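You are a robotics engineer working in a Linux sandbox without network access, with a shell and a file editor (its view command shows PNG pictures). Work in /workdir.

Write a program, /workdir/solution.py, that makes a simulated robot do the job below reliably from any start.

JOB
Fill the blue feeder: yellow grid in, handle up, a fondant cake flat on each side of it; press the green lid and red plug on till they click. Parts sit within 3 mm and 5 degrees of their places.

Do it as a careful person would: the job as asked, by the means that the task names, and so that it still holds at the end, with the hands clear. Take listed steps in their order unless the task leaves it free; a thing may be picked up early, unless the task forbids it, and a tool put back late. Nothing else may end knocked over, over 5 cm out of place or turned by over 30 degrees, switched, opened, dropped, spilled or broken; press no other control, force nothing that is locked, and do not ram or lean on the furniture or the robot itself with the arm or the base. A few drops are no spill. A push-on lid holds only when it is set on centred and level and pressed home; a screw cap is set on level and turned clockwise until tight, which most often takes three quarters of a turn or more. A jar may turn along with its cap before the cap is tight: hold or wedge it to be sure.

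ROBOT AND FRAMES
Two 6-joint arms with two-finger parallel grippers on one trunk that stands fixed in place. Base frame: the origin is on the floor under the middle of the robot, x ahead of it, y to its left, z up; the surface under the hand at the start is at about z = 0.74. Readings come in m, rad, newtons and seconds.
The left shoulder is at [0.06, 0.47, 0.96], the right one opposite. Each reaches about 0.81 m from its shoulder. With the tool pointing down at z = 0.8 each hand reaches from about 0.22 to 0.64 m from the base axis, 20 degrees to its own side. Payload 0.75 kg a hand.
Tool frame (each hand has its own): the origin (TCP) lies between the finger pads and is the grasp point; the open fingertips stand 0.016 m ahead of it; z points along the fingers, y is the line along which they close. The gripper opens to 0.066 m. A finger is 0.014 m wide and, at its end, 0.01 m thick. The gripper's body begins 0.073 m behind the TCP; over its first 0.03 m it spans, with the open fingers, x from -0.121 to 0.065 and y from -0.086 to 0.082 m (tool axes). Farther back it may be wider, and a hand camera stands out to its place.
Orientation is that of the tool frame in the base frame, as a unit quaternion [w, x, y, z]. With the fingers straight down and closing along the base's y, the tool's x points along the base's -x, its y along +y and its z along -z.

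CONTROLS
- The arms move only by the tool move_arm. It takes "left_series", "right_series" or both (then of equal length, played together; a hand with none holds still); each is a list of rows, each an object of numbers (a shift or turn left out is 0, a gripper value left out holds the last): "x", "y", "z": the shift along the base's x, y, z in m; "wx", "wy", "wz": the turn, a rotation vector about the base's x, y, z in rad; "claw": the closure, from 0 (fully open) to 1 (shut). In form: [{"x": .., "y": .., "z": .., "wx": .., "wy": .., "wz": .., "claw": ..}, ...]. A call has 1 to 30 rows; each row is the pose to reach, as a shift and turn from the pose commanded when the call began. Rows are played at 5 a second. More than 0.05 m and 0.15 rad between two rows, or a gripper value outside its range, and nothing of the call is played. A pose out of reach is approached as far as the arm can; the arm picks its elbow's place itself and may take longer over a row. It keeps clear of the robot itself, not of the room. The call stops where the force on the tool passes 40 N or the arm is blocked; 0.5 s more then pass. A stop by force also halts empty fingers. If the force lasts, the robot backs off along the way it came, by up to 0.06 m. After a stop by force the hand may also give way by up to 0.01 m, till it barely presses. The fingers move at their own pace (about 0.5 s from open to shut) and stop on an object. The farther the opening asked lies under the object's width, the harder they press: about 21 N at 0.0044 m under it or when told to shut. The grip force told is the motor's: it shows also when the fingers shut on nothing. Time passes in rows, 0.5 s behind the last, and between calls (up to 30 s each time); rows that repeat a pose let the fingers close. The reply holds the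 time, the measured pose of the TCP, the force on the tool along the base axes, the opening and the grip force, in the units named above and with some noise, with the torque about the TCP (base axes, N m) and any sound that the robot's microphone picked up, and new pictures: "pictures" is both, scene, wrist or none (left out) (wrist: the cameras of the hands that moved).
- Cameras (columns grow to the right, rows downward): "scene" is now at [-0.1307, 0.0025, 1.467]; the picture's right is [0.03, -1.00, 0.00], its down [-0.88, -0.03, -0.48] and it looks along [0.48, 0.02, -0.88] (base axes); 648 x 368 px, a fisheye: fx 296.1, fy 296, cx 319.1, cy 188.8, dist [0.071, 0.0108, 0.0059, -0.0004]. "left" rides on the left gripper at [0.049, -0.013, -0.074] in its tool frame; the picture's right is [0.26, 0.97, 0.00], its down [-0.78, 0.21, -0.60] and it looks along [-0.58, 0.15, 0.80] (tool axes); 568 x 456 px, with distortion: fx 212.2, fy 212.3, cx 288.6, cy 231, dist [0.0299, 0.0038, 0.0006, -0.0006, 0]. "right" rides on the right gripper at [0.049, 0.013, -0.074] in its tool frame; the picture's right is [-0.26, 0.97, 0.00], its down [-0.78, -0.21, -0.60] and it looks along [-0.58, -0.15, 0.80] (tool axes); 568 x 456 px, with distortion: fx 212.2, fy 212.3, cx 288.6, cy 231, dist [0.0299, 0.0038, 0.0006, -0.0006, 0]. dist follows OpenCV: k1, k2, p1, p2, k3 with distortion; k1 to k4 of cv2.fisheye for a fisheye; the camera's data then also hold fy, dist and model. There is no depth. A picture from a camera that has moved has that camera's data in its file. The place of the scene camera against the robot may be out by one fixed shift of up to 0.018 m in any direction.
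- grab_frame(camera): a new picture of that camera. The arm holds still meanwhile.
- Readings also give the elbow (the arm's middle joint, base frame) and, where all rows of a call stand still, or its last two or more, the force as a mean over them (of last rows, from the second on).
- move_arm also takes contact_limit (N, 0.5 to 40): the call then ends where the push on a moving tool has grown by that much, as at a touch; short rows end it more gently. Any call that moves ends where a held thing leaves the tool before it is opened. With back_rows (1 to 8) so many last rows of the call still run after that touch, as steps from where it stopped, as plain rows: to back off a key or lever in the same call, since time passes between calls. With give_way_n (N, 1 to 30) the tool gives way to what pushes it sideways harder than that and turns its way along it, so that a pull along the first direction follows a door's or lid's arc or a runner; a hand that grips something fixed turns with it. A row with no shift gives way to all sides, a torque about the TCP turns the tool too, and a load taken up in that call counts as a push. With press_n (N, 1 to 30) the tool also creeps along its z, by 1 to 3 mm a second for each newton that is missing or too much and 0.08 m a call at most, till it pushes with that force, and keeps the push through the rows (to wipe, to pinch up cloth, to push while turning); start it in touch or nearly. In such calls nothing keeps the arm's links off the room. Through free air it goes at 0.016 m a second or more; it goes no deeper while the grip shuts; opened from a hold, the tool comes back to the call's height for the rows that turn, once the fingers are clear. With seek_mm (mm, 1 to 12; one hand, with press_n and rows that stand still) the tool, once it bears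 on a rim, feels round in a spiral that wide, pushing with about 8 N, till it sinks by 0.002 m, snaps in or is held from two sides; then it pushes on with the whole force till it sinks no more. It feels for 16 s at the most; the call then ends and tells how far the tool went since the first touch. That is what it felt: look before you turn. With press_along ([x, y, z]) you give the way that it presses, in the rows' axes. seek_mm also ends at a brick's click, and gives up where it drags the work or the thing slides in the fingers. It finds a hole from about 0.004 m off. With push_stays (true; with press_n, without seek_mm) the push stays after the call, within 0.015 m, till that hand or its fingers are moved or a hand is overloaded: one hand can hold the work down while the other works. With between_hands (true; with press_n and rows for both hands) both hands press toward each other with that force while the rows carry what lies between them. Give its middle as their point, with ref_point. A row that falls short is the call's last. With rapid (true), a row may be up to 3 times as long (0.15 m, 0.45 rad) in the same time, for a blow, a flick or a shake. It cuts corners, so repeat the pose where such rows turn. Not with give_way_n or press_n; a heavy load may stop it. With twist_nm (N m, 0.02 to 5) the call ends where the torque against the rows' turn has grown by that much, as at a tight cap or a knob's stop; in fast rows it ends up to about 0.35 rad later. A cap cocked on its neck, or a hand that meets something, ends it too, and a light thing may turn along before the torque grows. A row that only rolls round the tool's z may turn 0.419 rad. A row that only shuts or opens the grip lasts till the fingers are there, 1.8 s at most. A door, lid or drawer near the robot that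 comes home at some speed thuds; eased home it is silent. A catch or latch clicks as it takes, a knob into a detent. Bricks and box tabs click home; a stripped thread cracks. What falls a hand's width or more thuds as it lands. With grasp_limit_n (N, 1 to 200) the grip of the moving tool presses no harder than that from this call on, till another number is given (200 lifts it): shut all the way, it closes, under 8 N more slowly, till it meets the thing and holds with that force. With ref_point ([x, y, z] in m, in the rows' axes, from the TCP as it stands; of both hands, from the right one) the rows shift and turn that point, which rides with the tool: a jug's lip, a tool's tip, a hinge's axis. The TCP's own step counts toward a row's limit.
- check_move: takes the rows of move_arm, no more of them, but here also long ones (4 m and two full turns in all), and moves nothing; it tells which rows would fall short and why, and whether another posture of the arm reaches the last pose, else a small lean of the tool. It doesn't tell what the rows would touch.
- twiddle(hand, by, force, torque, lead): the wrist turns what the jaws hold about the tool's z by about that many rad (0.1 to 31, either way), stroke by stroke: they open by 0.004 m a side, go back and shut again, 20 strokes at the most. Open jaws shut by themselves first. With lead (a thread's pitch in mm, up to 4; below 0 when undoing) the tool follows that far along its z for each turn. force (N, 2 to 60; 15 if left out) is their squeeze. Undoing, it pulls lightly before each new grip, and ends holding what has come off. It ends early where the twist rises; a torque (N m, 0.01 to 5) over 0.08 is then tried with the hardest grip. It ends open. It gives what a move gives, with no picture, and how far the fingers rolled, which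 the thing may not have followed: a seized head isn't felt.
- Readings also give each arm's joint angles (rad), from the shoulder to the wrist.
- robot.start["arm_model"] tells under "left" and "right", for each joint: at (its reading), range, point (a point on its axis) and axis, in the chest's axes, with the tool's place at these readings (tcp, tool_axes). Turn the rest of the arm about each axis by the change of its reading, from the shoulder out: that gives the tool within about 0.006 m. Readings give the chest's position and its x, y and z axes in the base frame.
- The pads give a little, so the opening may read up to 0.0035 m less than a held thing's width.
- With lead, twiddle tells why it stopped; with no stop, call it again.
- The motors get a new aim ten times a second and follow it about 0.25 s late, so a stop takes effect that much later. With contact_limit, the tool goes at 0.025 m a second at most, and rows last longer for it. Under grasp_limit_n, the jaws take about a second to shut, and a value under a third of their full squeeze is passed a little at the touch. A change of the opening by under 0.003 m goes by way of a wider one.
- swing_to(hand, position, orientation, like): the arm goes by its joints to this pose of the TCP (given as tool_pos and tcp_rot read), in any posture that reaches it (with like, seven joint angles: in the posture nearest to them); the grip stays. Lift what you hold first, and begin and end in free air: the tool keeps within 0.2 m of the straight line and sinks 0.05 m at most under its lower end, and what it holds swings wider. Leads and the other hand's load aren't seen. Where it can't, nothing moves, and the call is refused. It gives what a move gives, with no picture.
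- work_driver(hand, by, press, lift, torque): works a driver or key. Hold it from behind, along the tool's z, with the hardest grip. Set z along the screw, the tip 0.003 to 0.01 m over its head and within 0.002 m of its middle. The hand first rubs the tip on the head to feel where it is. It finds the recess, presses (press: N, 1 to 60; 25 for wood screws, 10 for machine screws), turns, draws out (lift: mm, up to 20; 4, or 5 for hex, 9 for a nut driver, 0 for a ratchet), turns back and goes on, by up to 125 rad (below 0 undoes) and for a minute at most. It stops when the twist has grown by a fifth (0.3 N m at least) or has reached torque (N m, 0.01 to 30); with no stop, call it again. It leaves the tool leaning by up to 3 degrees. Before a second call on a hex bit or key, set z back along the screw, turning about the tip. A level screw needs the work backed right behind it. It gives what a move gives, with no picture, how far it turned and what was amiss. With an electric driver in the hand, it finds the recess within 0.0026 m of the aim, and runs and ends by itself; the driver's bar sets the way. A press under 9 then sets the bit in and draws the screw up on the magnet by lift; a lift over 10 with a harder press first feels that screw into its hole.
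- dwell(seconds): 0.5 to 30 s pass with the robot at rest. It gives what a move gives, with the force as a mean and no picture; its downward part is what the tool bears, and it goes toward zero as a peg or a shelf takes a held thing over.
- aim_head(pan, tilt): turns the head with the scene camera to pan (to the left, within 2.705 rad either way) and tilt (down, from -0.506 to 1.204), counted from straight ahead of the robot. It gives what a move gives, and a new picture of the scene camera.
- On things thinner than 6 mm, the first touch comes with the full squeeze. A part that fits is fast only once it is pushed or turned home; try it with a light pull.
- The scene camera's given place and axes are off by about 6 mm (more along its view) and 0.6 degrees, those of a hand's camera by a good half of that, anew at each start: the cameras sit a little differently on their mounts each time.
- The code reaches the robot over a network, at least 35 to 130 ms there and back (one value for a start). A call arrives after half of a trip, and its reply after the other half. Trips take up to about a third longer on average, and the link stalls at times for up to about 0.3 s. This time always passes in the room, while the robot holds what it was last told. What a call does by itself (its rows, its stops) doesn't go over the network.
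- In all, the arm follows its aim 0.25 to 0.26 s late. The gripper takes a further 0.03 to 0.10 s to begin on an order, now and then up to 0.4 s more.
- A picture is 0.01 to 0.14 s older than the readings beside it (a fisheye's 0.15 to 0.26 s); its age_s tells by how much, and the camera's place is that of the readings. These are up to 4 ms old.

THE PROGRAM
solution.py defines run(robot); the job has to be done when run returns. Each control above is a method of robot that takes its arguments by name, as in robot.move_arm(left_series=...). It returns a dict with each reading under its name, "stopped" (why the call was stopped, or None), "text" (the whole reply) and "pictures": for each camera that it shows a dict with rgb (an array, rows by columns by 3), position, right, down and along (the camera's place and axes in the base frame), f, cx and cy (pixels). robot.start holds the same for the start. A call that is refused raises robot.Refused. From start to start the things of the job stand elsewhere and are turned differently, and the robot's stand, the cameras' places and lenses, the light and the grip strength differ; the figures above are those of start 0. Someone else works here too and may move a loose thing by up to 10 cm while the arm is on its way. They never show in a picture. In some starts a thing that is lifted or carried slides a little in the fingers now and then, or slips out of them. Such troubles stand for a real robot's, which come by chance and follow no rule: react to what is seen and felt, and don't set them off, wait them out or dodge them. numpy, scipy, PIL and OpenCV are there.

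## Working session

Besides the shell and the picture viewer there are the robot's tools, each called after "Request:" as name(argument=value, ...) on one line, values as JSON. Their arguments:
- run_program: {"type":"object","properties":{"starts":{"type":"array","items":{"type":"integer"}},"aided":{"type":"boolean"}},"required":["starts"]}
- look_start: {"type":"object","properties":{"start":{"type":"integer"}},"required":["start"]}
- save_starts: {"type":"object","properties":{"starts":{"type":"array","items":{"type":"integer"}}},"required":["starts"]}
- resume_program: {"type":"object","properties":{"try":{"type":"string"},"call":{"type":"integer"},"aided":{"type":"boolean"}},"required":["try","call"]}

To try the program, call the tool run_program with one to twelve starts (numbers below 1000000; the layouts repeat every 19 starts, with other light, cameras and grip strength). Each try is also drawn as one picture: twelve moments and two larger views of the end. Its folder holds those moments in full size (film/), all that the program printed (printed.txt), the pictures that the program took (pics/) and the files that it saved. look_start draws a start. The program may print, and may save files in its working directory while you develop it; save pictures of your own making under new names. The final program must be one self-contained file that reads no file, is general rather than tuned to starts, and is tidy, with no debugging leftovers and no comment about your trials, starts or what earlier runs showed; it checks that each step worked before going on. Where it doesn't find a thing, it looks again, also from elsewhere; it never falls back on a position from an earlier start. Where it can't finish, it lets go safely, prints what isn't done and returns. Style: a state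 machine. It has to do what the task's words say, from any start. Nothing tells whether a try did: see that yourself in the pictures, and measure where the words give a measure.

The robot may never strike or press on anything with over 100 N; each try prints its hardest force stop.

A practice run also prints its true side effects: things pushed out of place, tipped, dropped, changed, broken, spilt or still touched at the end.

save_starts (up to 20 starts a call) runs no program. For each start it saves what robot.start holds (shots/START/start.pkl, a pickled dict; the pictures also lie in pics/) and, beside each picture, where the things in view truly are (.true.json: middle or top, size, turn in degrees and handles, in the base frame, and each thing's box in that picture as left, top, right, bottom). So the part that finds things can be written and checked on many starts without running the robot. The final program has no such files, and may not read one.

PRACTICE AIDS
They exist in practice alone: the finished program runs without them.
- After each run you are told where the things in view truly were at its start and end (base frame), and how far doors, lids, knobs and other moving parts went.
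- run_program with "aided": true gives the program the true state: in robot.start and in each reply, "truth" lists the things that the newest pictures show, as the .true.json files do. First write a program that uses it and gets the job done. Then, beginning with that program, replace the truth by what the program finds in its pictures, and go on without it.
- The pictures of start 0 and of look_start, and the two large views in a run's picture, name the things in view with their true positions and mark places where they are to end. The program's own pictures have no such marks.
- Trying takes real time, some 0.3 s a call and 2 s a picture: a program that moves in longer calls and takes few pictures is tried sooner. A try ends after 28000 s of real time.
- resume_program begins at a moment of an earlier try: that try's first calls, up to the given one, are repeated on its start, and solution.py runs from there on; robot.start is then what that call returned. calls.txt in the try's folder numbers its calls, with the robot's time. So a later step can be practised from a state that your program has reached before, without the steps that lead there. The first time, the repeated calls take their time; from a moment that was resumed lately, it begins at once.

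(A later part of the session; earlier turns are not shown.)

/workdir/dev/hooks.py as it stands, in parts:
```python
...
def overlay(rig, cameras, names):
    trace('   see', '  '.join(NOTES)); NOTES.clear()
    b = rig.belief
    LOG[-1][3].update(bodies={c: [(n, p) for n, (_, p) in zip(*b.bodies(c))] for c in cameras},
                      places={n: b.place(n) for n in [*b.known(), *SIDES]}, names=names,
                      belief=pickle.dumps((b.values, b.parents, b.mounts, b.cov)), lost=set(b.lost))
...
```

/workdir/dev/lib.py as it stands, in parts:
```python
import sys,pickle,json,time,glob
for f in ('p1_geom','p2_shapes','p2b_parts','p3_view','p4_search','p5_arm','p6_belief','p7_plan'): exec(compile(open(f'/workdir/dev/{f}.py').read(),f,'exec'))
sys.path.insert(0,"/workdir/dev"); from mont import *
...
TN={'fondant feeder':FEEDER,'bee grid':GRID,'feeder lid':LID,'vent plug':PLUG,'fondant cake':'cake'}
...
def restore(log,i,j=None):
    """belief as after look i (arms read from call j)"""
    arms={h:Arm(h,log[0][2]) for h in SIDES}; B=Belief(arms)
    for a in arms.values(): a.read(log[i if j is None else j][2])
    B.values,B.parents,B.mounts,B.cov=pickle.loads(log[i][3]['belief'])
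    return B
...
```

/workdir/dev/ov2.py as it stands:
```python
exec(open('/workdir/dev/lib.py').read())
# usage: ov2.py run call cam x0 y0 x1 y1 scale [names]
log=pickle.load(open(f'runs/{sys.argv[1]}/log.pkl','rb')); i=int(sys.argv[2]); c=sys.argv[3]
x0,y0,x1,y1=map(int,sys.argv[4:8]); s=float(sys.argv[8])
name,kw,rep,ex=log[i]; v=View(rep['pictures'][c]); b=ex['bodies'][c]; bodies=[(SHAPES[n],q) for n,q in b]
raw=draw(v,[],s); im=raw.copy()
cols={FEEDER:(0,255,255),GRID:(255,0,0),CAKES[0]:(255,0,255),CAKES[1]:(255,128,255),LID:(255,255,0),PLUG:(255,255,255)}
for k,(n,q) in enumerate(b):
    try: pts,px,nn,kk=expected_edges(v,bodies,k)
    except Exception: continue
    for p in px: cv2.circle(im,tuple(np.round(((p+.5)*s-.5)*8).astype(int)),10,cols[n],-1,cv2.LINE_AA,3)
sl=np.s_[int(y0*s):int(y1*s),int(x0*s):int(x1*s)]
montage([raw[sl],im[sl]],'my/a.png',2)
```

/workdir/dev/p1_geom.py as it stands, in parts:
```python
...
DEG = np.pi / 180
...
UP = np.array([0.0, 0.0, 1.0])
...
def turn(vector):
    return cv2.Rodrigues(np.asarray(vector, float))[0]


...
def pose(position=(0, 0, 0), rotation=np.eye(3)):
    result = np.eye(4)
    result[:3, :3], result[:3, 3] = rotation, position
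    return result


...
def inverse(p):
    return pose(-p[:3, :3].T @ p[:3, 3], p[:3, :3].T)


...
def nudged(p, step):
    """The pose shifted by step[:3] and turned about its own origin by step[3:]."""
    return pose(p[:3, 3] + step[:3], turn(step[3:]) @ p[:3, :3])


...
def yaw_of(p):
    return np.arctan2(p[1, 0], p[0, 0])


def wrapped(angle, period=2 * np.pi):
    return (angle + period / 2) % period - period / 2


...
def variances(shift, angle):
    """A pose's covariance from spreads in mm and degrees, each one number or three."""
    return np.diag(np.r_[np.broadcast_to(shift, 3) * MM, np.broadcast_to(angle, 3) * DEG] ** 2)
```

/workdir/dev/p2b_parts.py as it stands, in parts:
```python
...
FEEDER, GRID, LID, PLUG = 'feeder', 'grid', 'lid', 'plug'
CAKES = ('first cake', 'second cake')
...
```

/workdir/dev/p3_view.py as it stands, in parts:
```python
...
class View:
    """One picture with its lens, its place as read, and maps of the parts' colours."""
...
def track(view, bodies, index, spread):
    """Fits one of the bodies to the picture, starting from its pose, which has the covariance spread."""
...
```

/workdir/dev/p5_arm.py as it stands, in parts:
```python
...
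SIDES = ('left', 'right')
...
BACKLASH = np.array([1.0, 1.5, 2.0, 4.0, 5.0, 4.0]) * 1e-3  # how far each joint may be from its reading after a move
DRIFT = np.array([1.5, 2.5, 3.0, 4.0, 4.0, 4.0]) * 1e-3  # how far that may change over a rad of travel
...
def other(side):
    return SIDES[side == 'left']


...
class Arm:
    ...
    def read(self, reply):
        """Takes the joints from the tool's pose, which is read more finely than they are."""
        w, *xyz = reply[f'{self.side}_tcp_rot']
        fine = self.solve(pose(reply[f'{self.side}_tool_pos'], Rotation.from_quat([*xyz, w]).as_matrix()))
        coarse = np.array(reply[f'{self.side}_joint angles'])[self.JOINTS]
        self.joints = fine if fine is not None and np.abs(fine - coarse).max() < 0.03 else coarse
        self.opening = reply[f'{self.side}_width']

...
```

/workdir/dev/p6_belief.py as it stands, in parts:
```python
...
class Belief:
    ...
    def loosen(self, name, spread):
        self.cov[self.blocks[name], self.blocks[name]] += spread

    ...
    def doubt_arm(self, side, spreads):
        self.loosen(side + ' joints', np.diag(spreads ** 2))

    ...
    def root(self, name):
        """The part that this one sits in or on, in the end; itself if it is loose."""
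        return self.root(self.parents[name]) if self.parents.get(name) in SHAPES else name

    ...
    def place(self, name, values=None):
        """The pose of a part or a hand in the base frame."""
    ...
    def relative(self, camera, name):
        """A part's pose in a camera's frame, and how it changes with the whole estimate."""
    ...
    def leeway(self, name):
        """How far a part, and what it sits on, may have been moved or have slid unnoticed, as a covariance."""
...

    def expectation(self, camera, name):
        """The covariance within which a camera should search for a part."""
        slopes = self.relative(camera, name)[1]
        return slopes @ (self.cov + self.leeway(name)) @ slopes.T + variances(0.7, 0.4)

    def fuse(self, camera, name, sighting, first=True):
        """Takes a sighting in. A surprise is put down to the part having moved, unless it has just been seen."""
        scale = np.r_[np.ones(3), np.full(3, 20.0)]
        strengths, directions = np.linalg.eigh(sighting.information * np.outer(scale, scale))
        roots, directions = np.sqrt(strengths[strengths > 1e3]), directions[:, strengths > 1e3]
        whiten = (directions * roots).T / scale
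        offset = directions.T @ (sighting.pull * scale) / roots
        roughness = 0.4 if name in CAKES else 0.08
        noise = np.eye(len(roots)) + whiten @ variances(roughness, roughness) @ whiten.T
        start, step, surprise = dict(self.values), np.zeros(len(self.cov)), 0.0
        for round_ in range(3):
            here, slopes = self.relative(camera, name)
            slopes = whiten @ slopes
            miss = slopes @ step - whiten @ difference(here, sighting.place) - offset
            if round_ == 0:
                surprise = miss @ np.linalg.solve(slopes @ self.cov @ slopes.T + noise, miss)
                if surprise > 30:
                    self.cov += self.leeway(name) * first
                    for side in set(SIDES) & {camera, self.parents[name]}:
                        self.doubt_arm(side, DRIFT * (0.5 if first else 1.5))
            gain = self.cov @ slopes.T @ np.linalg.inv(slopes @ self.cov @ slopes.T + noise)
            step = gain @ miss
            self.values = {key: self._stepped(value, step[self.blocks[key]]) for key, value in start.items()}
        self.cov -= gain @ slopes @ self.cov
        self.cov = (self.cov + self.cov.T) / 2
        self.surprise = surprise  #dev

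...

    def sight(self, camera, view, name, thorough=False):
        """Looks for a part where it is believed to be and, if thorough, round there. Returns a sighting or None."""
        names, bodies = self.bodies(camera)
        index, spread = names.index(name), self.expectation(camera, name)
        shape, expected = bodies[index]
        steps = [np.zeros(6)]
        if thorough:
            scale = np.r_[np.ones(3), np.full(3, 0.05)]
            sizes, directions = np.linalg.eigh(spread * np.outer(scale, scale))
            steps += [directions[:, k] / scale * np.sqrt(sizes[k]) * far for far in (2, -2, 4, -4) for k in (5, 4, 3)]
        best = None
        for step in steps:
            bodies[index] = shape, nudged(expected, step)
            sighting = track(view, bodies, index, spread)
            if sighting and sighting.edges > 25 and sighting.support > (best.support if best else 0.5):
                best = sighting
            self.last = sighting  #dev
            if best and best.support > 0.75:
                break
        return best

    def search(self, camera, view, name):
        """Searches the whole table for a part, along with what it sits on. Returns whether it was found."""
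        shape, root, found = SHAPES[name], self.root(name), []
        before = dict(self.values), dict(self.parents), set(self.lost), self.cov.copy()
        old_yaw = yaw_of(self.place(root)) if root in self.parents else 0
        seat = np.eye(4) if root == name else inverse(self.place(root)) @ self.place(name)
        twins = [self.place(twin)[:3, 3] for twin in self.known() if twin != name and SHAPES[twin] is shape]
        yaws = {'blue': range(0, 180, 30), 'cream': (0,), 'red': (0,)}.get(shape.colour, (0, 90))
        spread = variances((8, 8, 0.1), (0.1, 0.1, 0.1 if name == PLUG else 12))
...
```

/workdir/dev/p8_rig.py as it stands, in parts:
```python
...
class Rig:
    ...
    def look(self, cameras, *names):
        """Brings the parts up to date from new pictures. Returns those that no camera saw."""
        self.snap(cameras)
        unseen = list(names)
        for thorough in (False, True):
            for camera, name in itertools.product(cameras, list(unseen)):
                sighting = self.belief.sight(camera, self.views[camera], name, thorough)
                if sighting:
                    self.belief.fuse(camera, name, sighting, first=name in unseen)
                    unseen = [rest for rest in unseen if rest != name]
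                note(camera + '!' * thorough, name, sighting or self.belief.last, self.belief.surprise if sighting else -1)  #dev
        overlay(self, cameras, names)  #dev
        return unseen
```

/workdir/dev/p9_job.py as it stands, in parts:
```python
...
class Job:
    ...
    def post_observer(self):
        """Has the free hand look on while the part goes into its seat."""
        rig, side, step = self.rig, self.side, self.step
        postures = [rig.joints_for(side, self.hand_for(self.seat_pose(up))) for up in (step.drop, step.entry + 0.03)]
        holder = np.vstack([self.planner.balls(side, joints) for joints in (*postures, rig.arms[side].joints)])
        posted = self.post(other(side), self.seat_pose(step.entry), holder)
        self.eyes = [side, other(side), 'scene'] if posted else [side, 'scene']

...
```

View /workdir/my/a.png

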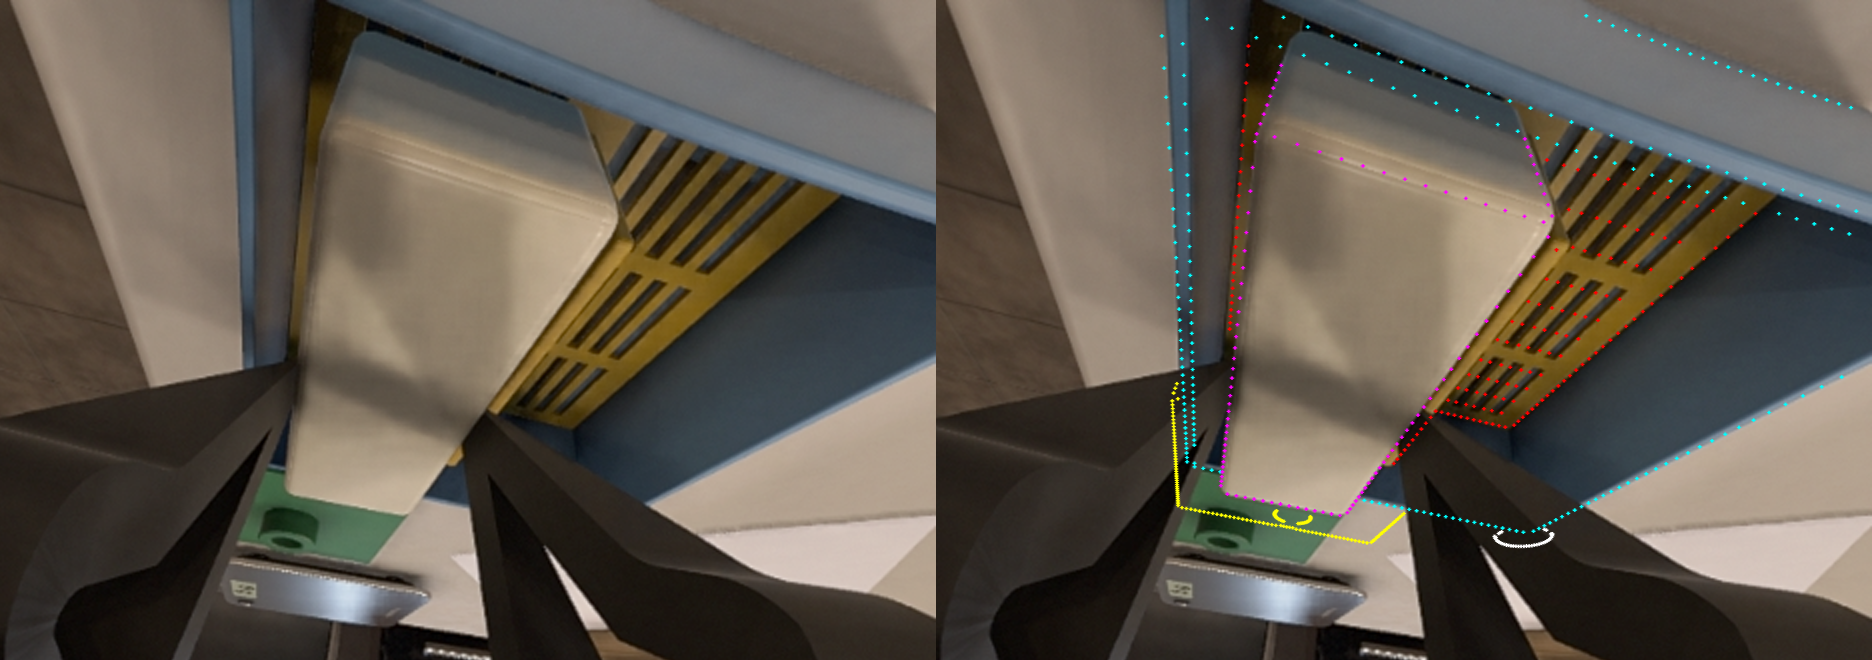

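```bash
cd /workdir && cat > dev/ed.py <<'EOF'
def sub(f,a,b,n=1):
    p=f'/workdir/dev/{f}.py'; s=open(p).read(); assert s.count(a)>=1,(f,a); assert n==0 or s.count(a)==n,(f,a,s.count(a)); open(p,'w').write(s.replace(a,b))
def between(f,a,b,new):
    p=f'/workdir/dev/{f}.py'; s=open(p).read(); i=s.index(a); j=len(s) if b is None else s.index(b,i); open(p,'w').write(s[:i]+new+s[j:])
EOF
python3 - <<'EOF'
exec(open('/workdir/dev/ed.py').read())
between('p6_belief','    def expectation(self','    def fuse(','')
between('p6_belief','    def sight(self','        shape, expected = bodies[index]','''    def sight(self, camera, view, name, first=True, thorough=False):
        """Looks for a part where it is believed to be and, if thorough, round there. Returns a sighting or None."""
        names, bodies = self.bodies(camera)
        index, slopes = names.index(name), self.relative(camera, name)[1]
        spread = slopes @ (self.cov + self.leeway(name) * first) @ slopes.T + variances(0.7, 0.4)
''')
sub('p6_belief','''    def search(self, camera, view, name):''','''    def observe(self, views, names):
        """Brings the parts up to date from the cameras' views, in their order. Returns those that no camera saw."""
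        unseen = list(names)
        for thorough in (False, True):
            pairs = sorted(itertools.product(views, unseen), key=lambda pair: self.parents[pair[1]] != pair[0])
            for camera, name in pairs:
                sighting = self.sight(camera, views[camera], name, name in unseen, thorough)
                if sighting:
                    self.fuse(camera, name, sighting, name in unseen)
                    unseen = [rest for rest in unseen if rest != name]
                note(camera + '!' * thorough, name, sighting or self.last, self.surprise if sighting else -1)  #dev
        return unseen

    def search(self, camera, view, name):''')
between('p8_rig','        unseen = list(names)',None,'''        unseen = self.belief.observe({camera: self.views[camera] for camera in cameras}, names)
        overlay(self, cameras, names)  #dev
        return unseen
''')
sub('p9_job',"self.eyes = [side, other(side), 'scene'] if posted else [side, 'scene']","self.eyes = [other(side), 'scene', side] if posted else [side, 'scene']")
EOF
cat > dev/rp.py <<'EOF'
exec(open('/workdir/dev/lib.py').read())
# replays the looks of the stretches in which a part is held over its host; prints estimate minus truth in the host's axes
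NOTES=[]
def note(camera,name,s,surprise): NOTES.append(f'{camera[0]}{camera[-1]*(camera[-1]==chr(33))}:{name[:4]} ' + (f'{s.support:.2f}/{s.edges}/{surprise:.0f}' if s else '-'))
exec(os.environ.get('PATCH','')) if (os:=__import__('os')) else 0
E={}
for run in [a for a in sys.argv[1:] if a[0]!='-']:
  log=pickle.load(open(f'runs/{run}/log.pkl','rb')); B=None; last=None
  for i,(name,kw,rep,ex) in enumerate(log):
    if B is not None:
        for side,arm in B.arms.items():
            q=arm.joints; arm.read(rep); B.doubt_arm(side,DRIFT*np.sqrt(np.abs(arm.joints-q).max()))
            if kw.get(side+'_series') and not kw.get('pictures'): stirred.add(side)
    if 'belief' not in ex: continue
    names=ex['names']; parents=pickle.loads(ex['belief'])[1]
    if B is not None and len(names)==2 and parents[names[0]] in SIDES and B.parents[names[0]] in SIDES:
        part,host=names; side=parents[part]
        B.loosen('scene',variances(.1,.01))
        for s in SIDES: B.doubt_arm(s,BACKLASH*(1 if s in stirred else .15))
        if part not in CAKES and (inverse(B.place(host))@B.place(part))[2,3]<{GRID:.05,LID:.053,PLUG:.027}[part]:
            B.loosen(B.root(host),variances((1.5,1.5,0),(0,0,1))); B.loosen(part,variances(.5,1))
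        stirred=set(); t0=time.time()
        B.observe({c:View(rep['pictures'][c],whites.get(c)) for c in (other(side),'scene',side) if c in rep['pictures']},names)
        T=rep.get('truth') or []
        hs=[t for t in T if TN.get(t['name'])==host]; ps=[t for t in T if TN.get(t['name'],'-') in part]
        def rel(P): 
            return (inverse(P[host])@P[part]@pose(UP*{GRID:.0225,LID:.014,PLUG:.0115}.get(part,.019)))[:3,3]
        new=rel({n:B.place(n) for n in names}); old=rel(ex['places']); txt=''
        if hs and ps:
            h=hs[0]; mine=yaw_of(B.place(host)); yaw=mine+wrapped(h['yaw']*DEG-mine,np.pi)*(host==FEEDER)
            tr=min((turn(-UP*yaw)@(np.array(p['centre'])-h['centre']) for p in ps),key=lambda o:np.hypot(*(o-new)[:2]))
            E.setdefault(part[-4:],[]).append(np.r_[(new-tr)[:2],(old-tr)[:2]]*1e3); txt=f'new {E[part[-4:]][-1][:2]} old {E[part[-4:]][-1][2:]}'
        if '-v' in sys.argv: print(i,txt,'  '.join(NOTES),'%.1fs'%(time.time()-t0))
        NOTES.clear()
    else:
        B=restore(log,i); B.lost=ex['lost']; stirred=set()
        whites={c:View(p).white for c,p in log[0][2]['pictures'].items()}
for k,e in E.items(): e=np.array(e); print(k,len(e),'rms new/old',np.sqrt((e**2).mean(0)),'mean',e.mean(0),'max',np.abs(e).max(0))
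EOF
python3 dev/rp.py -v 016_start22 017_start21
```

```text
29 new [1.7  3.88] old [0.75 0.44] l:grid 0.97/340/22  r:grid 0.32/36/-1  r:feed 0.95/216/2  s:grid 0.73/103/3  s:feed 0.89/78/0  l:feed 0.12/23/-1 1.2s
41 new [ 0.63 -0.74] old [ 0.5  -0.75] l:grid 0.95/313/7  r:grid 0.84/103/10  r:feed 0.94/179/2  s:grid 0.54/89/1  s:feed 0.89/68/0  l:feed 0.13/23/-1 1.1s
46 new [ 0.22 -0.35] old [ 0.17 -0.49] l:grid 0.94/296/0  r:grid 0.88/56/2  r:feed 0.98/236/2  s:grid 0.59/71/1  s:feed 0.88/101/2  l:feed 0.69/148/5 1.1s
48 new [ 0.68 -0.68] old [ 0.53 -0.58] l:grid 0.91/201/0  r:grid 0.50/19/-1  r:feed 0.97/204/6  s:grid 0.72/39/0  s:feed 0.87/138/1  l:feed 0.82/88/1 1.1s
70 new [0.04 0.02] old [ 0.07 -0.04] l:firs 0.73/80/1  r:firs 0.92/77/2  r:feed 0.96/165/6  s:firs 0.24/39/-1  s:feed 0.83/116/2  l:feed 0.54/125/4 0.9s
74 new [ 0.69 -0.73] old [ 0.71 -0.79] l:firs 0.79/78/0  r:firs 0.92/90/1  r:feed 0.96/158/2  s:firs 0.39/47/-1  s:feed 0.87/110/1  l:feed 0.69/111/2 0.9s
88 new [ 0.8  -0.24] old [-0.67 -0.78] l:firs 0.62/56/7  r:firs 0.85/62/2  r:feed 0.95/161/2  s:firs 0.76/35/0  s:feed 0.92/113/1  l:feed 0.76/110/0 0.9s
101 new [ 0.71 -0.09] old [-0.77 -0.73] l:firs 0.55/53/2  r:firs 0.80/64/2  r:feed 0.96/164/2  s:firs 0.76/35/0  s:feed 0.92/113/1  l:feed 0.77/105/1 1.0s
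128 new [ 0.39 -0.78] old [-1.72 -1.45] l:firs 0.69/68/1  r:firs 0.80/63/2  r:feed 0.95/162/1  s:firs 0.70/28/0  s:feed 0.91/110/1  l:feed 0.78/108/1 1.0s
134 new [ 0.12 -0.11] old [ 0.19 -0.39] l:firs 0.67/80/8  r:firs 0.88/80/1  r:feed 0.96/163/1  s:firs 0.57/27/0  s:feed 0.91/108/1  l:feed 0.80/107/1 1.0s
137 new [ 0.82 -0.09] old [-0.89 -0.38] l:firs 0.77/68/1  r:firs 0.85/68/1  r:feed 0.96/163/1  s:firs 0.80/36/0  s:feed 0.92/111/0  l:feed 0.72/111/0 0.9s
146 new [ 1.16 -0.53] old [-1.79 -1.02] l:firs 0.76/87/16  r:firs 0.68/79/1  r:feed 0.96/164/1  s:firs 0.56/20/-1  s:feed 0.93/111/1  l:feed 0.80/102/0 0.8s
171 new [ 1.36 -4.83] old [ 0.29 -2.  ] l:seco 0.69/77/1  r:seco 0.78/113/7  r:feed 0.70/149/8  s:seco 0.71/56/2  s:feed 0.66/93/0  l:feed 0.31/19/-1 0.7s
176 new [ 1.22 -5.64] old [-0.85 -1.55] l:seco 0.60/65/1  r:seco 0.94/128/3  r:feed 0.72/139/7  s:seco 0.56/42/2  s:feed 0.59/82/1  l:feed 0.38/26/-1 0.7s
207 new [-0.87 -2.23] old [-0.45 -1.6 ] l:seco 0.80/60/1  r:seco 0.86/70/2  r:feed 0.79/141/5  s:seco 0.78/48/2  s:feed 0.63/85/1  l:feed 0.88/63/10 0.8s
218 new [-0.52 -1.12] old [-0.42 -1.07] l:seco 0.84/64/1  r:seco 0.80/68/3  r:feed 0.79/141/4  s:seco 0.86/54/1  s:feed 0.66/91/2  l:feed 0.83/62/13 0.8s
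241 new [ 0.88 -8.15] old [-0.06 -1.58] r:lid 0.92/155/0  l:lid 0.65/82/10  l:feed 0.80/49/5  s:lid 0.68/46/0  s:feed 0.55/8/-1  r:feed - 0.6s
250 new [-0.17 -6.21] old [ 0.36 -2.16] r:lid 0.94/164/0  l:lid 0.63/115/6  l:feed 0.84/37/3  s:lid 0.72/39/1  s:feed 0.00/0/-1  r:feed - 0.7s
261 new [ 0.43 -2.65] old [ 1.06 -2.08] r:lid 0.92/166/0  l:lid 0.66/163/19  l:feed 0.84/56/4  s:lid 0.75/76/1  s:feed 0.00/0/-1  r:feed - 0.6s
264 new [ 0.6  -1.07] old [ 0.8  -1.18] r:lid 0.94/168/0  l:lid 0.79/179/12  l:feed 0.86/42/2  s:lid 0.78/75/1  s:feed 0.00/0/-1  r:feed - 0.7s
276 new [ 0.35 -0.49] old [ 0.18 -0.94] r:lid 0.90/162/1  l:lid 0.79/187/4  l:feed 0.86/32/0  s:lid 0.76/77/0  s:feed 0.00/0/-1  r:feed - 0.9s
297 new [0.81 0.14] old [0.85 0.15] r:plug 0.69/50/0  l:plug 0.89/62/1  l:lid 0.75/245/1  s:plug 0.76/40/0  s:lid 0.88/57/0  r:lid 0.92/165/2 0.7s
304 new [ 0.53 -0.18] old [ 0.51 -0.22] r:plug 0.62/44/0  l:plug 0.64/36/0  l:lid 0.95/255/2  s:plug 0.61/34/0  s:lid 0.80/44/0  r:lid 0.94/106/1 0.7s
308 new [0.18 0.03] old [ 0.21 -0.19] r:plug 0.66/44/0  l:plug 0.72/36/0  l:lid 0.97/220/0  s:plug 0.35/20/-1  s:lid 0.77/40/0  r:lid 0.93/112/0 0.6s
34 new [0.52 0.73] old [0.62 0.59] l:grid 0.94/396/3  r:grid 0.67/98/4  r:feed 0.88/213/3  s:grid 0.52/93/2  s:feed 0.93/132/0  l:feed 0.55/15/-1 1.1s
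43 new [1.06 0.32] old [0.94 0.42] l:grid 0.94/395/1  r:grid 0.61/86/0  r:feed 0.91/191/1  s:grid 0.49/81/-1  s:feed 0.91/106/1  l:feed 0.55/32/0 1.1s
49 new [0.52 0.98] old [0.47 1.04] l:grid 0.84/310/0  r:grid 0.51/21/-1  r:feed 0.89/230/6  s:grid 0.53/61/0  s:feed 0.89/128/3  l:feed 0.89/159/1 1.1s
51 new [-0.05  1.18] old [-0.07  1.13] l:grid 0.72/83/10  r:grid 0.70/40/1  r:feed 0.93/226/8  s:grid 0.71/31/0  s:feed 0.90/162/0  l:feed 0.85/81/5 1.0s
74 new [-0.36 -0.74] old [-0.31 -0.75] l:firs 0.76/89/65  r:firs 0.77/127/1  r:feed 0.94/221/2  s:firs 0.74/72/1  s:feed 0.92/134/1  l:feed 0.67/120/3 1.1s
80 new [-0.48 -0.19] old [-0.45 -0.2 ] l:firs 0.76/78/1  r:firs 0.76/107/1  r:feed 0.93/214/0  s:firs 0.76/62/0  s:feed 0.93/128/0  l:feed 0.60/127/1 1.1s
90 new [ 0.22 -0.28] old [1.79 0.37] l:firs 0.71/70/2  r:firs 0.84/55/1  r:feed 0.82/200/3  s:firs 0.74/25/-1  s:feed 0.91/122/0  l:feed 0.66/110/3 1.0s
94 new [-3.53 -0.6 ] old [2.36 0.69] l:firs 0.64/68/108  r:firs 0.66/39/3  r:feed 0.82/201/1  s:firs 0.39/16/-1  s:feed 0.95/125/0  l:feed 0.71/107/13 1.0s
116 new [ 0.88 -0.28] old [ 0.96 -0.32] l:seco 0.58/60/69  r:seco 0.82/116/3  r:feed 0.91/156/2  s:seco 0.80/75/0  s:feed 0.85/141/0  l:feed 0.90/46/3 1.0s
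124 new [ 0.61 -0.83] old [ 0.7  -0.84] l:seco 0.69/73/3  r:seco 0.89/108/1  r:feed 0.89/141/1  s:seco 0.85/73/1  s:feed 0.83/123/0  l:feed 0.86/37/2 1.0s
141 new [-0.6   0.08] old [-0.64  0.07] l:seco 0.75/64/1  r:seco 0.83/54/2  r:feed 0.84/140/2  s:seco 0.79/51/0  s:feed 0.86/127/0  l:feed 0.87/79/4 1.0s
149 new [-0.52 -0.16] old [-0.54 -0.16] l:seco 0.73/67/1  r:seco 0.83/64/1  r:feed 0.80/137/3  s:seco 0.83/46/0  s:feed 0.86/126/0  l:feed 0.88/80/1 1.0s
180 new [1.59 0.78] old [1.56 0.81] r:lid 0.76/149/347  l:lid 0.90/220/4  l:feed 0.89/114/2  s:lid 0.88/126/1  s:feed 0.91/108/1  r:feed - 1.0s
189 new [1.01 0.89] old [0.94 0.89] r:lid 0.76/147/20  l:lid 0.89/240/0  l:feed 0.94/105/2  s:lid 0.90/124/1  s:feed 0.94/83/0  r:feed - 1.0s
203 new [0.81 1.34] old [0.76 1.29] r:lid 0.72/139/1  l:lid 0.92/229/1  l:feed 0.93/79/1  s:lid 0.92/125/1  s:feed 0.92/64/1  r:feed - 1.0s
225 new [-0.69  0.43] old [-0.57  0.42] r:plug 0.80/76/0  l:plug 0.84/56/3  l:lid 0.96/318/0  s:plug 0.00/0/-1  s:lid 0.89/166/0  r:lid 0.71/141/9 0.9s
234 new [-0.44  0.52] old [-0.4   0.47] r:plug 0.77/67/0  l:plug 0.80/45/0  l:lid 0.91/262/1  s:plug 0.00/0/-1  s:lid 0.89/161/0  r:lid 0.74/113/3 0.9s
239 new [-0.61  0.86] old [-0.57  0.82] r:plug 0.70/55/0  l:plug 0.71/32/1  l:lid 0.91/230/1  s:plug 0.00/0/-1  s:lid 0.88/138/0  r:lid 0.86/118/1 0.9s
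grid 8 rms new/old [0.83 1.55 0.57 0.73] mean [0.66 0.67 0.49 0.23] max [1.7  3.88 0.94 1.13]
cake 20 rms new/old [1.07 1.8  1.02 0.93] mean [ 0.11 -0.97 -0.12 -0.65] max [3.53 5.64 2.36 2.  ]
lid 8 rms new/old [0.84 3.82 0.85 1.45] mean [ 0.69 -1.94  0.7  -0.62] max [1.59 8.15 1.56 2.16]
plug 6 rms new/old [0.58 0.46 0.55 0.44] mean [-0.04  0.3   0.    0.24] max [0.81 0.86 0.85 0.82]
```

```bash
cd /workdir && python3 - <<'EOF'
exec(open('/workdir/dev/ed.py').read())
between('p6_belief','    def sight(self','    def observe(','''    def sight(self, camera, view, name, thorough=False):
        """Looks for a part where it is believed to be, then ever farther round there. Returns a sighting or None."""
        names, bodies = self.bodies(camera)
        index, slopes = names.index(name), self.relative(camera, name)[1]
        narrow = slopes @ self.cov @ slopes.T + variances(0.7, 0.4)
        wide = narrow + slopes @ self.leeway(name) @ slopes.T
        shape, expected = bodies[index]
        searches = [(expected, narrow), (expected, wide)]
        if thorough:
            scale = np.r_[np.ones(3), np.full(3, 0.05)]
            sizes, directions = np.linalg.eigh(wide * np.outer(scale, scale))
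            searches += [(nudged(expected, directions[:, k] / scale * np.sqrt(sizes[k]) * far), wide)
                         for far in (2, -2, 4, -4) for k in (5, 4, 3)]
        best = None
        for count, (start, spread) in enumerate(searches):
            bodies[index] = shape, start
            sighting = track(view, bodies, index, spread)
            if sighting and sighting.edges > 25 and sighting.support > (best.support + 0.04 if best else 0.5):
                best = sighting
            self.last = sighting  #dev
            if best and best.support > (0.75 if count else 0.9):
                break
        return best

''')
sub('p6_belief','self.sight(camera, views[camera], name, name in unseen, thorough)','self.sight(camera, views[camera], name, thorough)')
EOF
python3 dev/rp.py -v 016_start22 017_start21
```

```text
29 new [1.   0.62] old [0.75 0.44] l:grid 0.97/340/22  r:grid 0.87/72/8  r:feed 0.96/236/1  s:grid 0.75/106/4  s:feed 0.88/78/1  l:feed 0.08/17/-1 1.3s
41 new [ 0.61 -0.61] old [ 0.5  -0.75] l:grid 0.96/351/7  r:grid 0.86/104/3  r:feed 0.94/179/2  s:grid 0.56/90/1  s:feed 0.90/68/0  l:feed 0.08/10/-1 1.2s
46 new [ 0.16 -0.4 ] old [ 0.17 -0.49] l:grid 0.95/299/0  r:grid 0.90/58/1  r:feed 0.98/236/2  s:grid 0.58/72/1  s:feed 0.92/103/2  l:feed 0.70/150/4 1.5s
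48 new [ 0.66 -0.7 ] old [ 0.53 -0.58] l:grid 0.90/199/0  r:grid 0.50/19/-1  r:feed 0.97/204/5  s:grid 0.70/40/0  s:feed 0.85/133/1  l:feed 0.83/89/1 1.4s
70 new [0.04 0.02] old [ 0.07 -0.04] l:firs 0.73/86/0  r:firs 0.91/79/2  r:feed 0.96/165/6  s:firs 0.36/43/-1  s:feed 0.83/116/2  l:feed 0.55/125/4 1.4s
74 new [ 0.69 -0.74] old [ 0.71 -0.79] l:firs 0.80/80/0  r:firs 0.92/91/1  r:feed 0.96/157/2  s:firs 0.39/47/-1  s:feed 0.87/110/1  l:feed 0.69/111/2 1.4s
88 new [ 0.8  -0.24] old [-0.67 -0.78] l:firs 0.60/55/6  r:firs 0.85/63/2  r:feed 0.95/161/2  s:firs 0.76/35/0  s:feed 0.92/113/1  l:feed 0.77/111/0 1.3s
101 new [ 0.75 -0.1 ] old [-0.77 -0.73] l:firs 0.62/58/1  r:firs 0.84/73/8  r:feed 0.96/164/2  s:firs 0.79/34/1  s:feed 0.92/113/1  l:feed 0.76/101/1 1.4s
128 new [ 0.42 -0.78] old [-1.72 -1.45] l:firs 0.74/71/1  r:firs 0.80/63/2  r:feed 0.95/162/1  s:firs 0.76/33/0  s:feed 0.91/110/1  l:feed 0.80/109/1 1.5s
134 new [-0.02 -0.14] old [ 0.19 -0.39] l:firs 0.70/71/1  r:firs 0.88/77/2  r:feed 0.96/163/1  s:firs 0.71/29/0  s:feed 0.91/108/1  l:feed 0.76/104/1 1.3s
137 new [ 0.71 -0.1 ] old [-0.89 -0.38] l:firs 0.76/66/1  r:firs 0.87/70/1  r:feed 0.96/163/1  s:firs 0.80/37/0  s:feed 0.92/111/0  l:feed 0.73/110/0 1.5s
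146 new [ 0.89 -0.59] old [-1.79 -1.02] l:firs 0.76/70/0  r:firs 0.67/78/1  r:feed 0.96/164/1  s:firs 0.62/22/-1  s:feed 0.92/109/1  l:feed 0.81/103/1 1.4s
171 new [ 0.59 -2.4 ] old [ 0.29 -2.  ] l:seco 0.69/78/1  r:seco 0.78/113/7  r:feed 0.67/144/7  s:seco 0.80/76/5  s:feed 0.65/92/0  l:feed 0.73/29/13 1.8s
176 new [ 0.19 -2.9 ] old [-0.85 -1.55] l:seco 0.67/59/1  r:seco 0.94/128/10  r:feed 0.71/140/7  s:seco 0.69/53/2  s:feed 0.67/94/1  l:feed 0.70/44/8 1.7s
207 new [-0.91 -2.45] old [-0.45 -1.6 ] l:seco 0.80/65/1  r:seco 0.87/69/4  r:feed 0.78/138/4  s:seco 0.84/48/1  s:feed 0.66/89/1  l:feed 0.88/60/4 1.5s
218 new [-0.59 -1.39] old [-0.42 -1.07] l:seco 0.79/68/1  r:seco 0.87/71/5  r:feed 0.80/141/4  s:seco 0.86/53/1  s:feed 0.64/88/2  l:feed 0.84/64/11 1.5s
241 new [ 1.23 -2.25] old [-0.06 -1.58] r:lid 0.92/155/0  l:lid 0.92/202/48  l:feed 0.77/48/10  s:lid 0.80/74/2  s:feed 0.50/5/-1  r:feed - 1.3s
250 new [ 0.4 -2.1] old [ 0.36 -2.16] r:lid 0.94/164/1  l:lid 0.79/181/3  l:feed 0.80/53/14  s:lid 0.82/80/1  s:feed 0.00/0/-1  r:feed - 1.3s
261 new [ 1.   -2.19] old [ 1.06 -2.08] r:lid 0.92/165/1  l:lid 0.86/201/2  l:feed 0.83/52/4  s:lid 0.80/78/1  s:feed 0.00/0/-1  r:feed - 1.3s
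264 new [ 0.64 -1.17] old [ 0.8  -1.18] r:lid 0.93/165/1  l:lid 0.84/189/1  l:feed 0.85/42/2  s:lid 0.85/77/1  s:feed 0.00/0/-1  r:feed - 1.2s
276 new [ 0.13 -0.94] old [ 0.18 -0.94] r:lid 0.90/163/1  l:lid 0.86/201/1  l:feed 0.86/32/0  s:lid 0.85/81/1  s:feed 0.00/0/-1  r:feed - 1.3s
297 new [0.8  0.13] old [0.85 0.15] r:plug 0.70/50/0  l:plug 0.90/63/1  l:lid 0.75/245/1  s:plug 0.83/41/0  s:lid 0.88/57/0  r:lid 0.92/164/3 1.4s
304 new [ 0.52 -0.18] old [ 0.51 -0.22] r:plug 0.67/46/0  l:plug 0.64/35/0  l:lid 0.95/255/2  s:plug 0.61/34/0  s:lid 0.82/43/0  r:lid 0.94/106/2 1.1s
308 new [0.18 0.03] old [ 0.21 -0.19] r:plug 0.66/44/0  l:plug 0.79/39/0  l:lid 0.97/220/0  s:plug 0.41/21/-1  s:lid 0.77/40/0  r:lid 0.93/112/0 1.1s
34 new [0.62 0.58] old [0.62 0.59] l:grid 0.94/397/3  r:grid 0.67/98/4  r:feed 0.85/207/2  s:grid 0.63/106/3  s:feed 0.94/132/0  l:feed 0.58/17/-1 1.4s
43 new [1.04 0.27] old [0.94 0.42] l:grid 0.94/398/1  r:grid 0.64/89/0  r:feed 0.88/185/1  s:grid 0.51/83/1  s:feed 0.91/105/1  l:feed 0.55/32/0 1.5s
49 new [0.62 0.93] old [0.47 1.04] l:grid 0.94/309/0  r:grid 0.51/21/-1  r:feed 0.90/233/6  s:grid 0.56/63/1  s:feed 0.90/130/3  l:feed 0.89/159/1 1.4s
51 new [0.08 0.18] old [-0.07  1.13] l:grid 0.72/83/0  r:grid 0.67/38/1  r:feed 0.93/226/8  s:grid 0.70/28/1  s:feed 0.90/165/1  l:feed 0.84/79/2 1.4s
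74 new [-0.36 -0.74] old [-0.31 -0.75] l:firs 0.76/89/65  r:firs 0.77/127/1  r:feed 0.95/221/2  s:firs 0.74/72/1  s:feed 0.93/135/1  l:feed 0.66/119/4 1.5s
80 new [-0.47 -0.21] old [-0.45 -0.2 ] l:firs 0.78/81/0  r:firs 0.81/104/1  r:feed 0.94/216/0  s:firs 0.76/62/0  s:feed 0.93/128/0  l:feed 0.60/127/1 1.5s
90 new [ 0.22 -0.29] old [1.79 0.37] l:firs 0.73/71/2  r:firs 0.84/56/1  r:feed 0.81/198/3  s:firs 0.80/27/0  s:feed 0.91/122/0  l:feed 0.66/110/3 1.5s
94 new [0.05 0.19] old [2.36 0.69] l:firs 0.70/74/1  r:firs 0.74/52/0  r:feed 0.83/213/1  s:firs 0.76/29/0  s:feed 0.95/124/0  l:feed 0.70/106/2 1.6s
116 new [ 0.88 -0.28] old [ 0.96 -0.32] l:seco 0.58/60/69  r:seco 0.82/116/3  r:feed 0.91/156/2  s:seco 0.80/75/0  s:feed 0.85/141/0  l:feed 0.90/46/3 1.3s
124 new [ 0.62 -0.83] old [ 0.7  -0.84] l:seco 0.67/73/3  r:seco 0.89/109/1  r:feed 0.90/143/1  s:seco 0.85/73/1  s:feed 0.83/123/0  l:feed 0.86/37/2 1.5s
141 new [-0.61  0.08] old [-0.64  0.07] l:seco 0.75/63/1  r:seco 0.83/55/2  r:feed 0.83/139/2  s:seco 0.84/52/0  s:feed 0.86/127/0  l:feed 0.85/78/4 1.6s
149 new [-0.52 -0.16] old [-0.54 -0.16] l:seco 0.76/69/1  r:seco 0.83/64/1  r:feed 0.81/139/3  s:seco 0.86/47/0  s:feed 0.86/125/0  l:feed 0.88/80/1 1.7s
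180 new [1.6  0.77] old [1.56 0.81] r:lid 0.76/149/347  l:lid 0.90/220/4  l:feed 0.89/116/2  s:lid 0.88/126/1  s:feed 0.91/108/1  r:feed - 1.2s
189 new [1.01 0.91] old [0.94 0.89] r:lid 0.76/148/19  l:lid 0.90/242/0  l:feed 0.94/105/2  s:lid 0.90/124/1  s:feed 0.94/83/0  r:feed - 1.1s
203 new [0.81 1.37] old [0.76 1.29] r:lid 0.71/138/1  l:lid 0.93/231/1  l:feed 0.93/81/1  s:lid 0.92/125/1  s:feed 0.92/64/1  r:feed - 0.9s
225 new [-0.66  0.51] old [-0.57  0.42] r:plug 0.77/74/0  l:plug 0.84/56/3  l:lid 0.96/319/0  s:plug 0.00/0/-1  s:lid 0.89/166/0  r:lid 0.77/146/9 1.2s
234 new [-0.43  0.52] old [-0.4   0.47] r:plug 0.75/67/0  l:plug 0.80/45/0  l:lid 0.92/264/1  s:plug 0.00/0/-1  s:lid 0.90/162/0  r:lid 0.74/112/3 1.2s
239 new [-0.61  0.86] old [-0.57  0.82] r:plug 0.74/56/0  l:plug 0.71/32/1  l:lid 0.92/229/1  s:plug 0.00/0/-1  s:lid 0.88/138/0  r:lid 0.86/118/1 1.1s
grid 8 rms new/old [0.68 0.58 0.57 0.73] mean [0.6  0.11 0.49 0.23] max [1.04 0.93 0.94 1.13]
cake 20 rms new/old [0.59 1.12 1.02 0.93] mean [ 0.17 -0.7  -0.12 -0.65] max [0.91 2.9  2.36 2.  ]
lid 8 rms new/old [0.96 1.57 0.85 1.45] mean [ 0.85 -0.7   0.7  -0.62] max [1.6  2.25 1.56 2.16]
plug 6 rms new/old [0.57 0.47 0.55 0.44] mean [-0.03  0.31  0.    0.24] max [0.8  0.86 0.85 0.82]
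```

```bash
cd /workdir && python3 dev/ov2.py 016_start22 176 right 130 0 470 260 2.7
```

```text
(no output)
```

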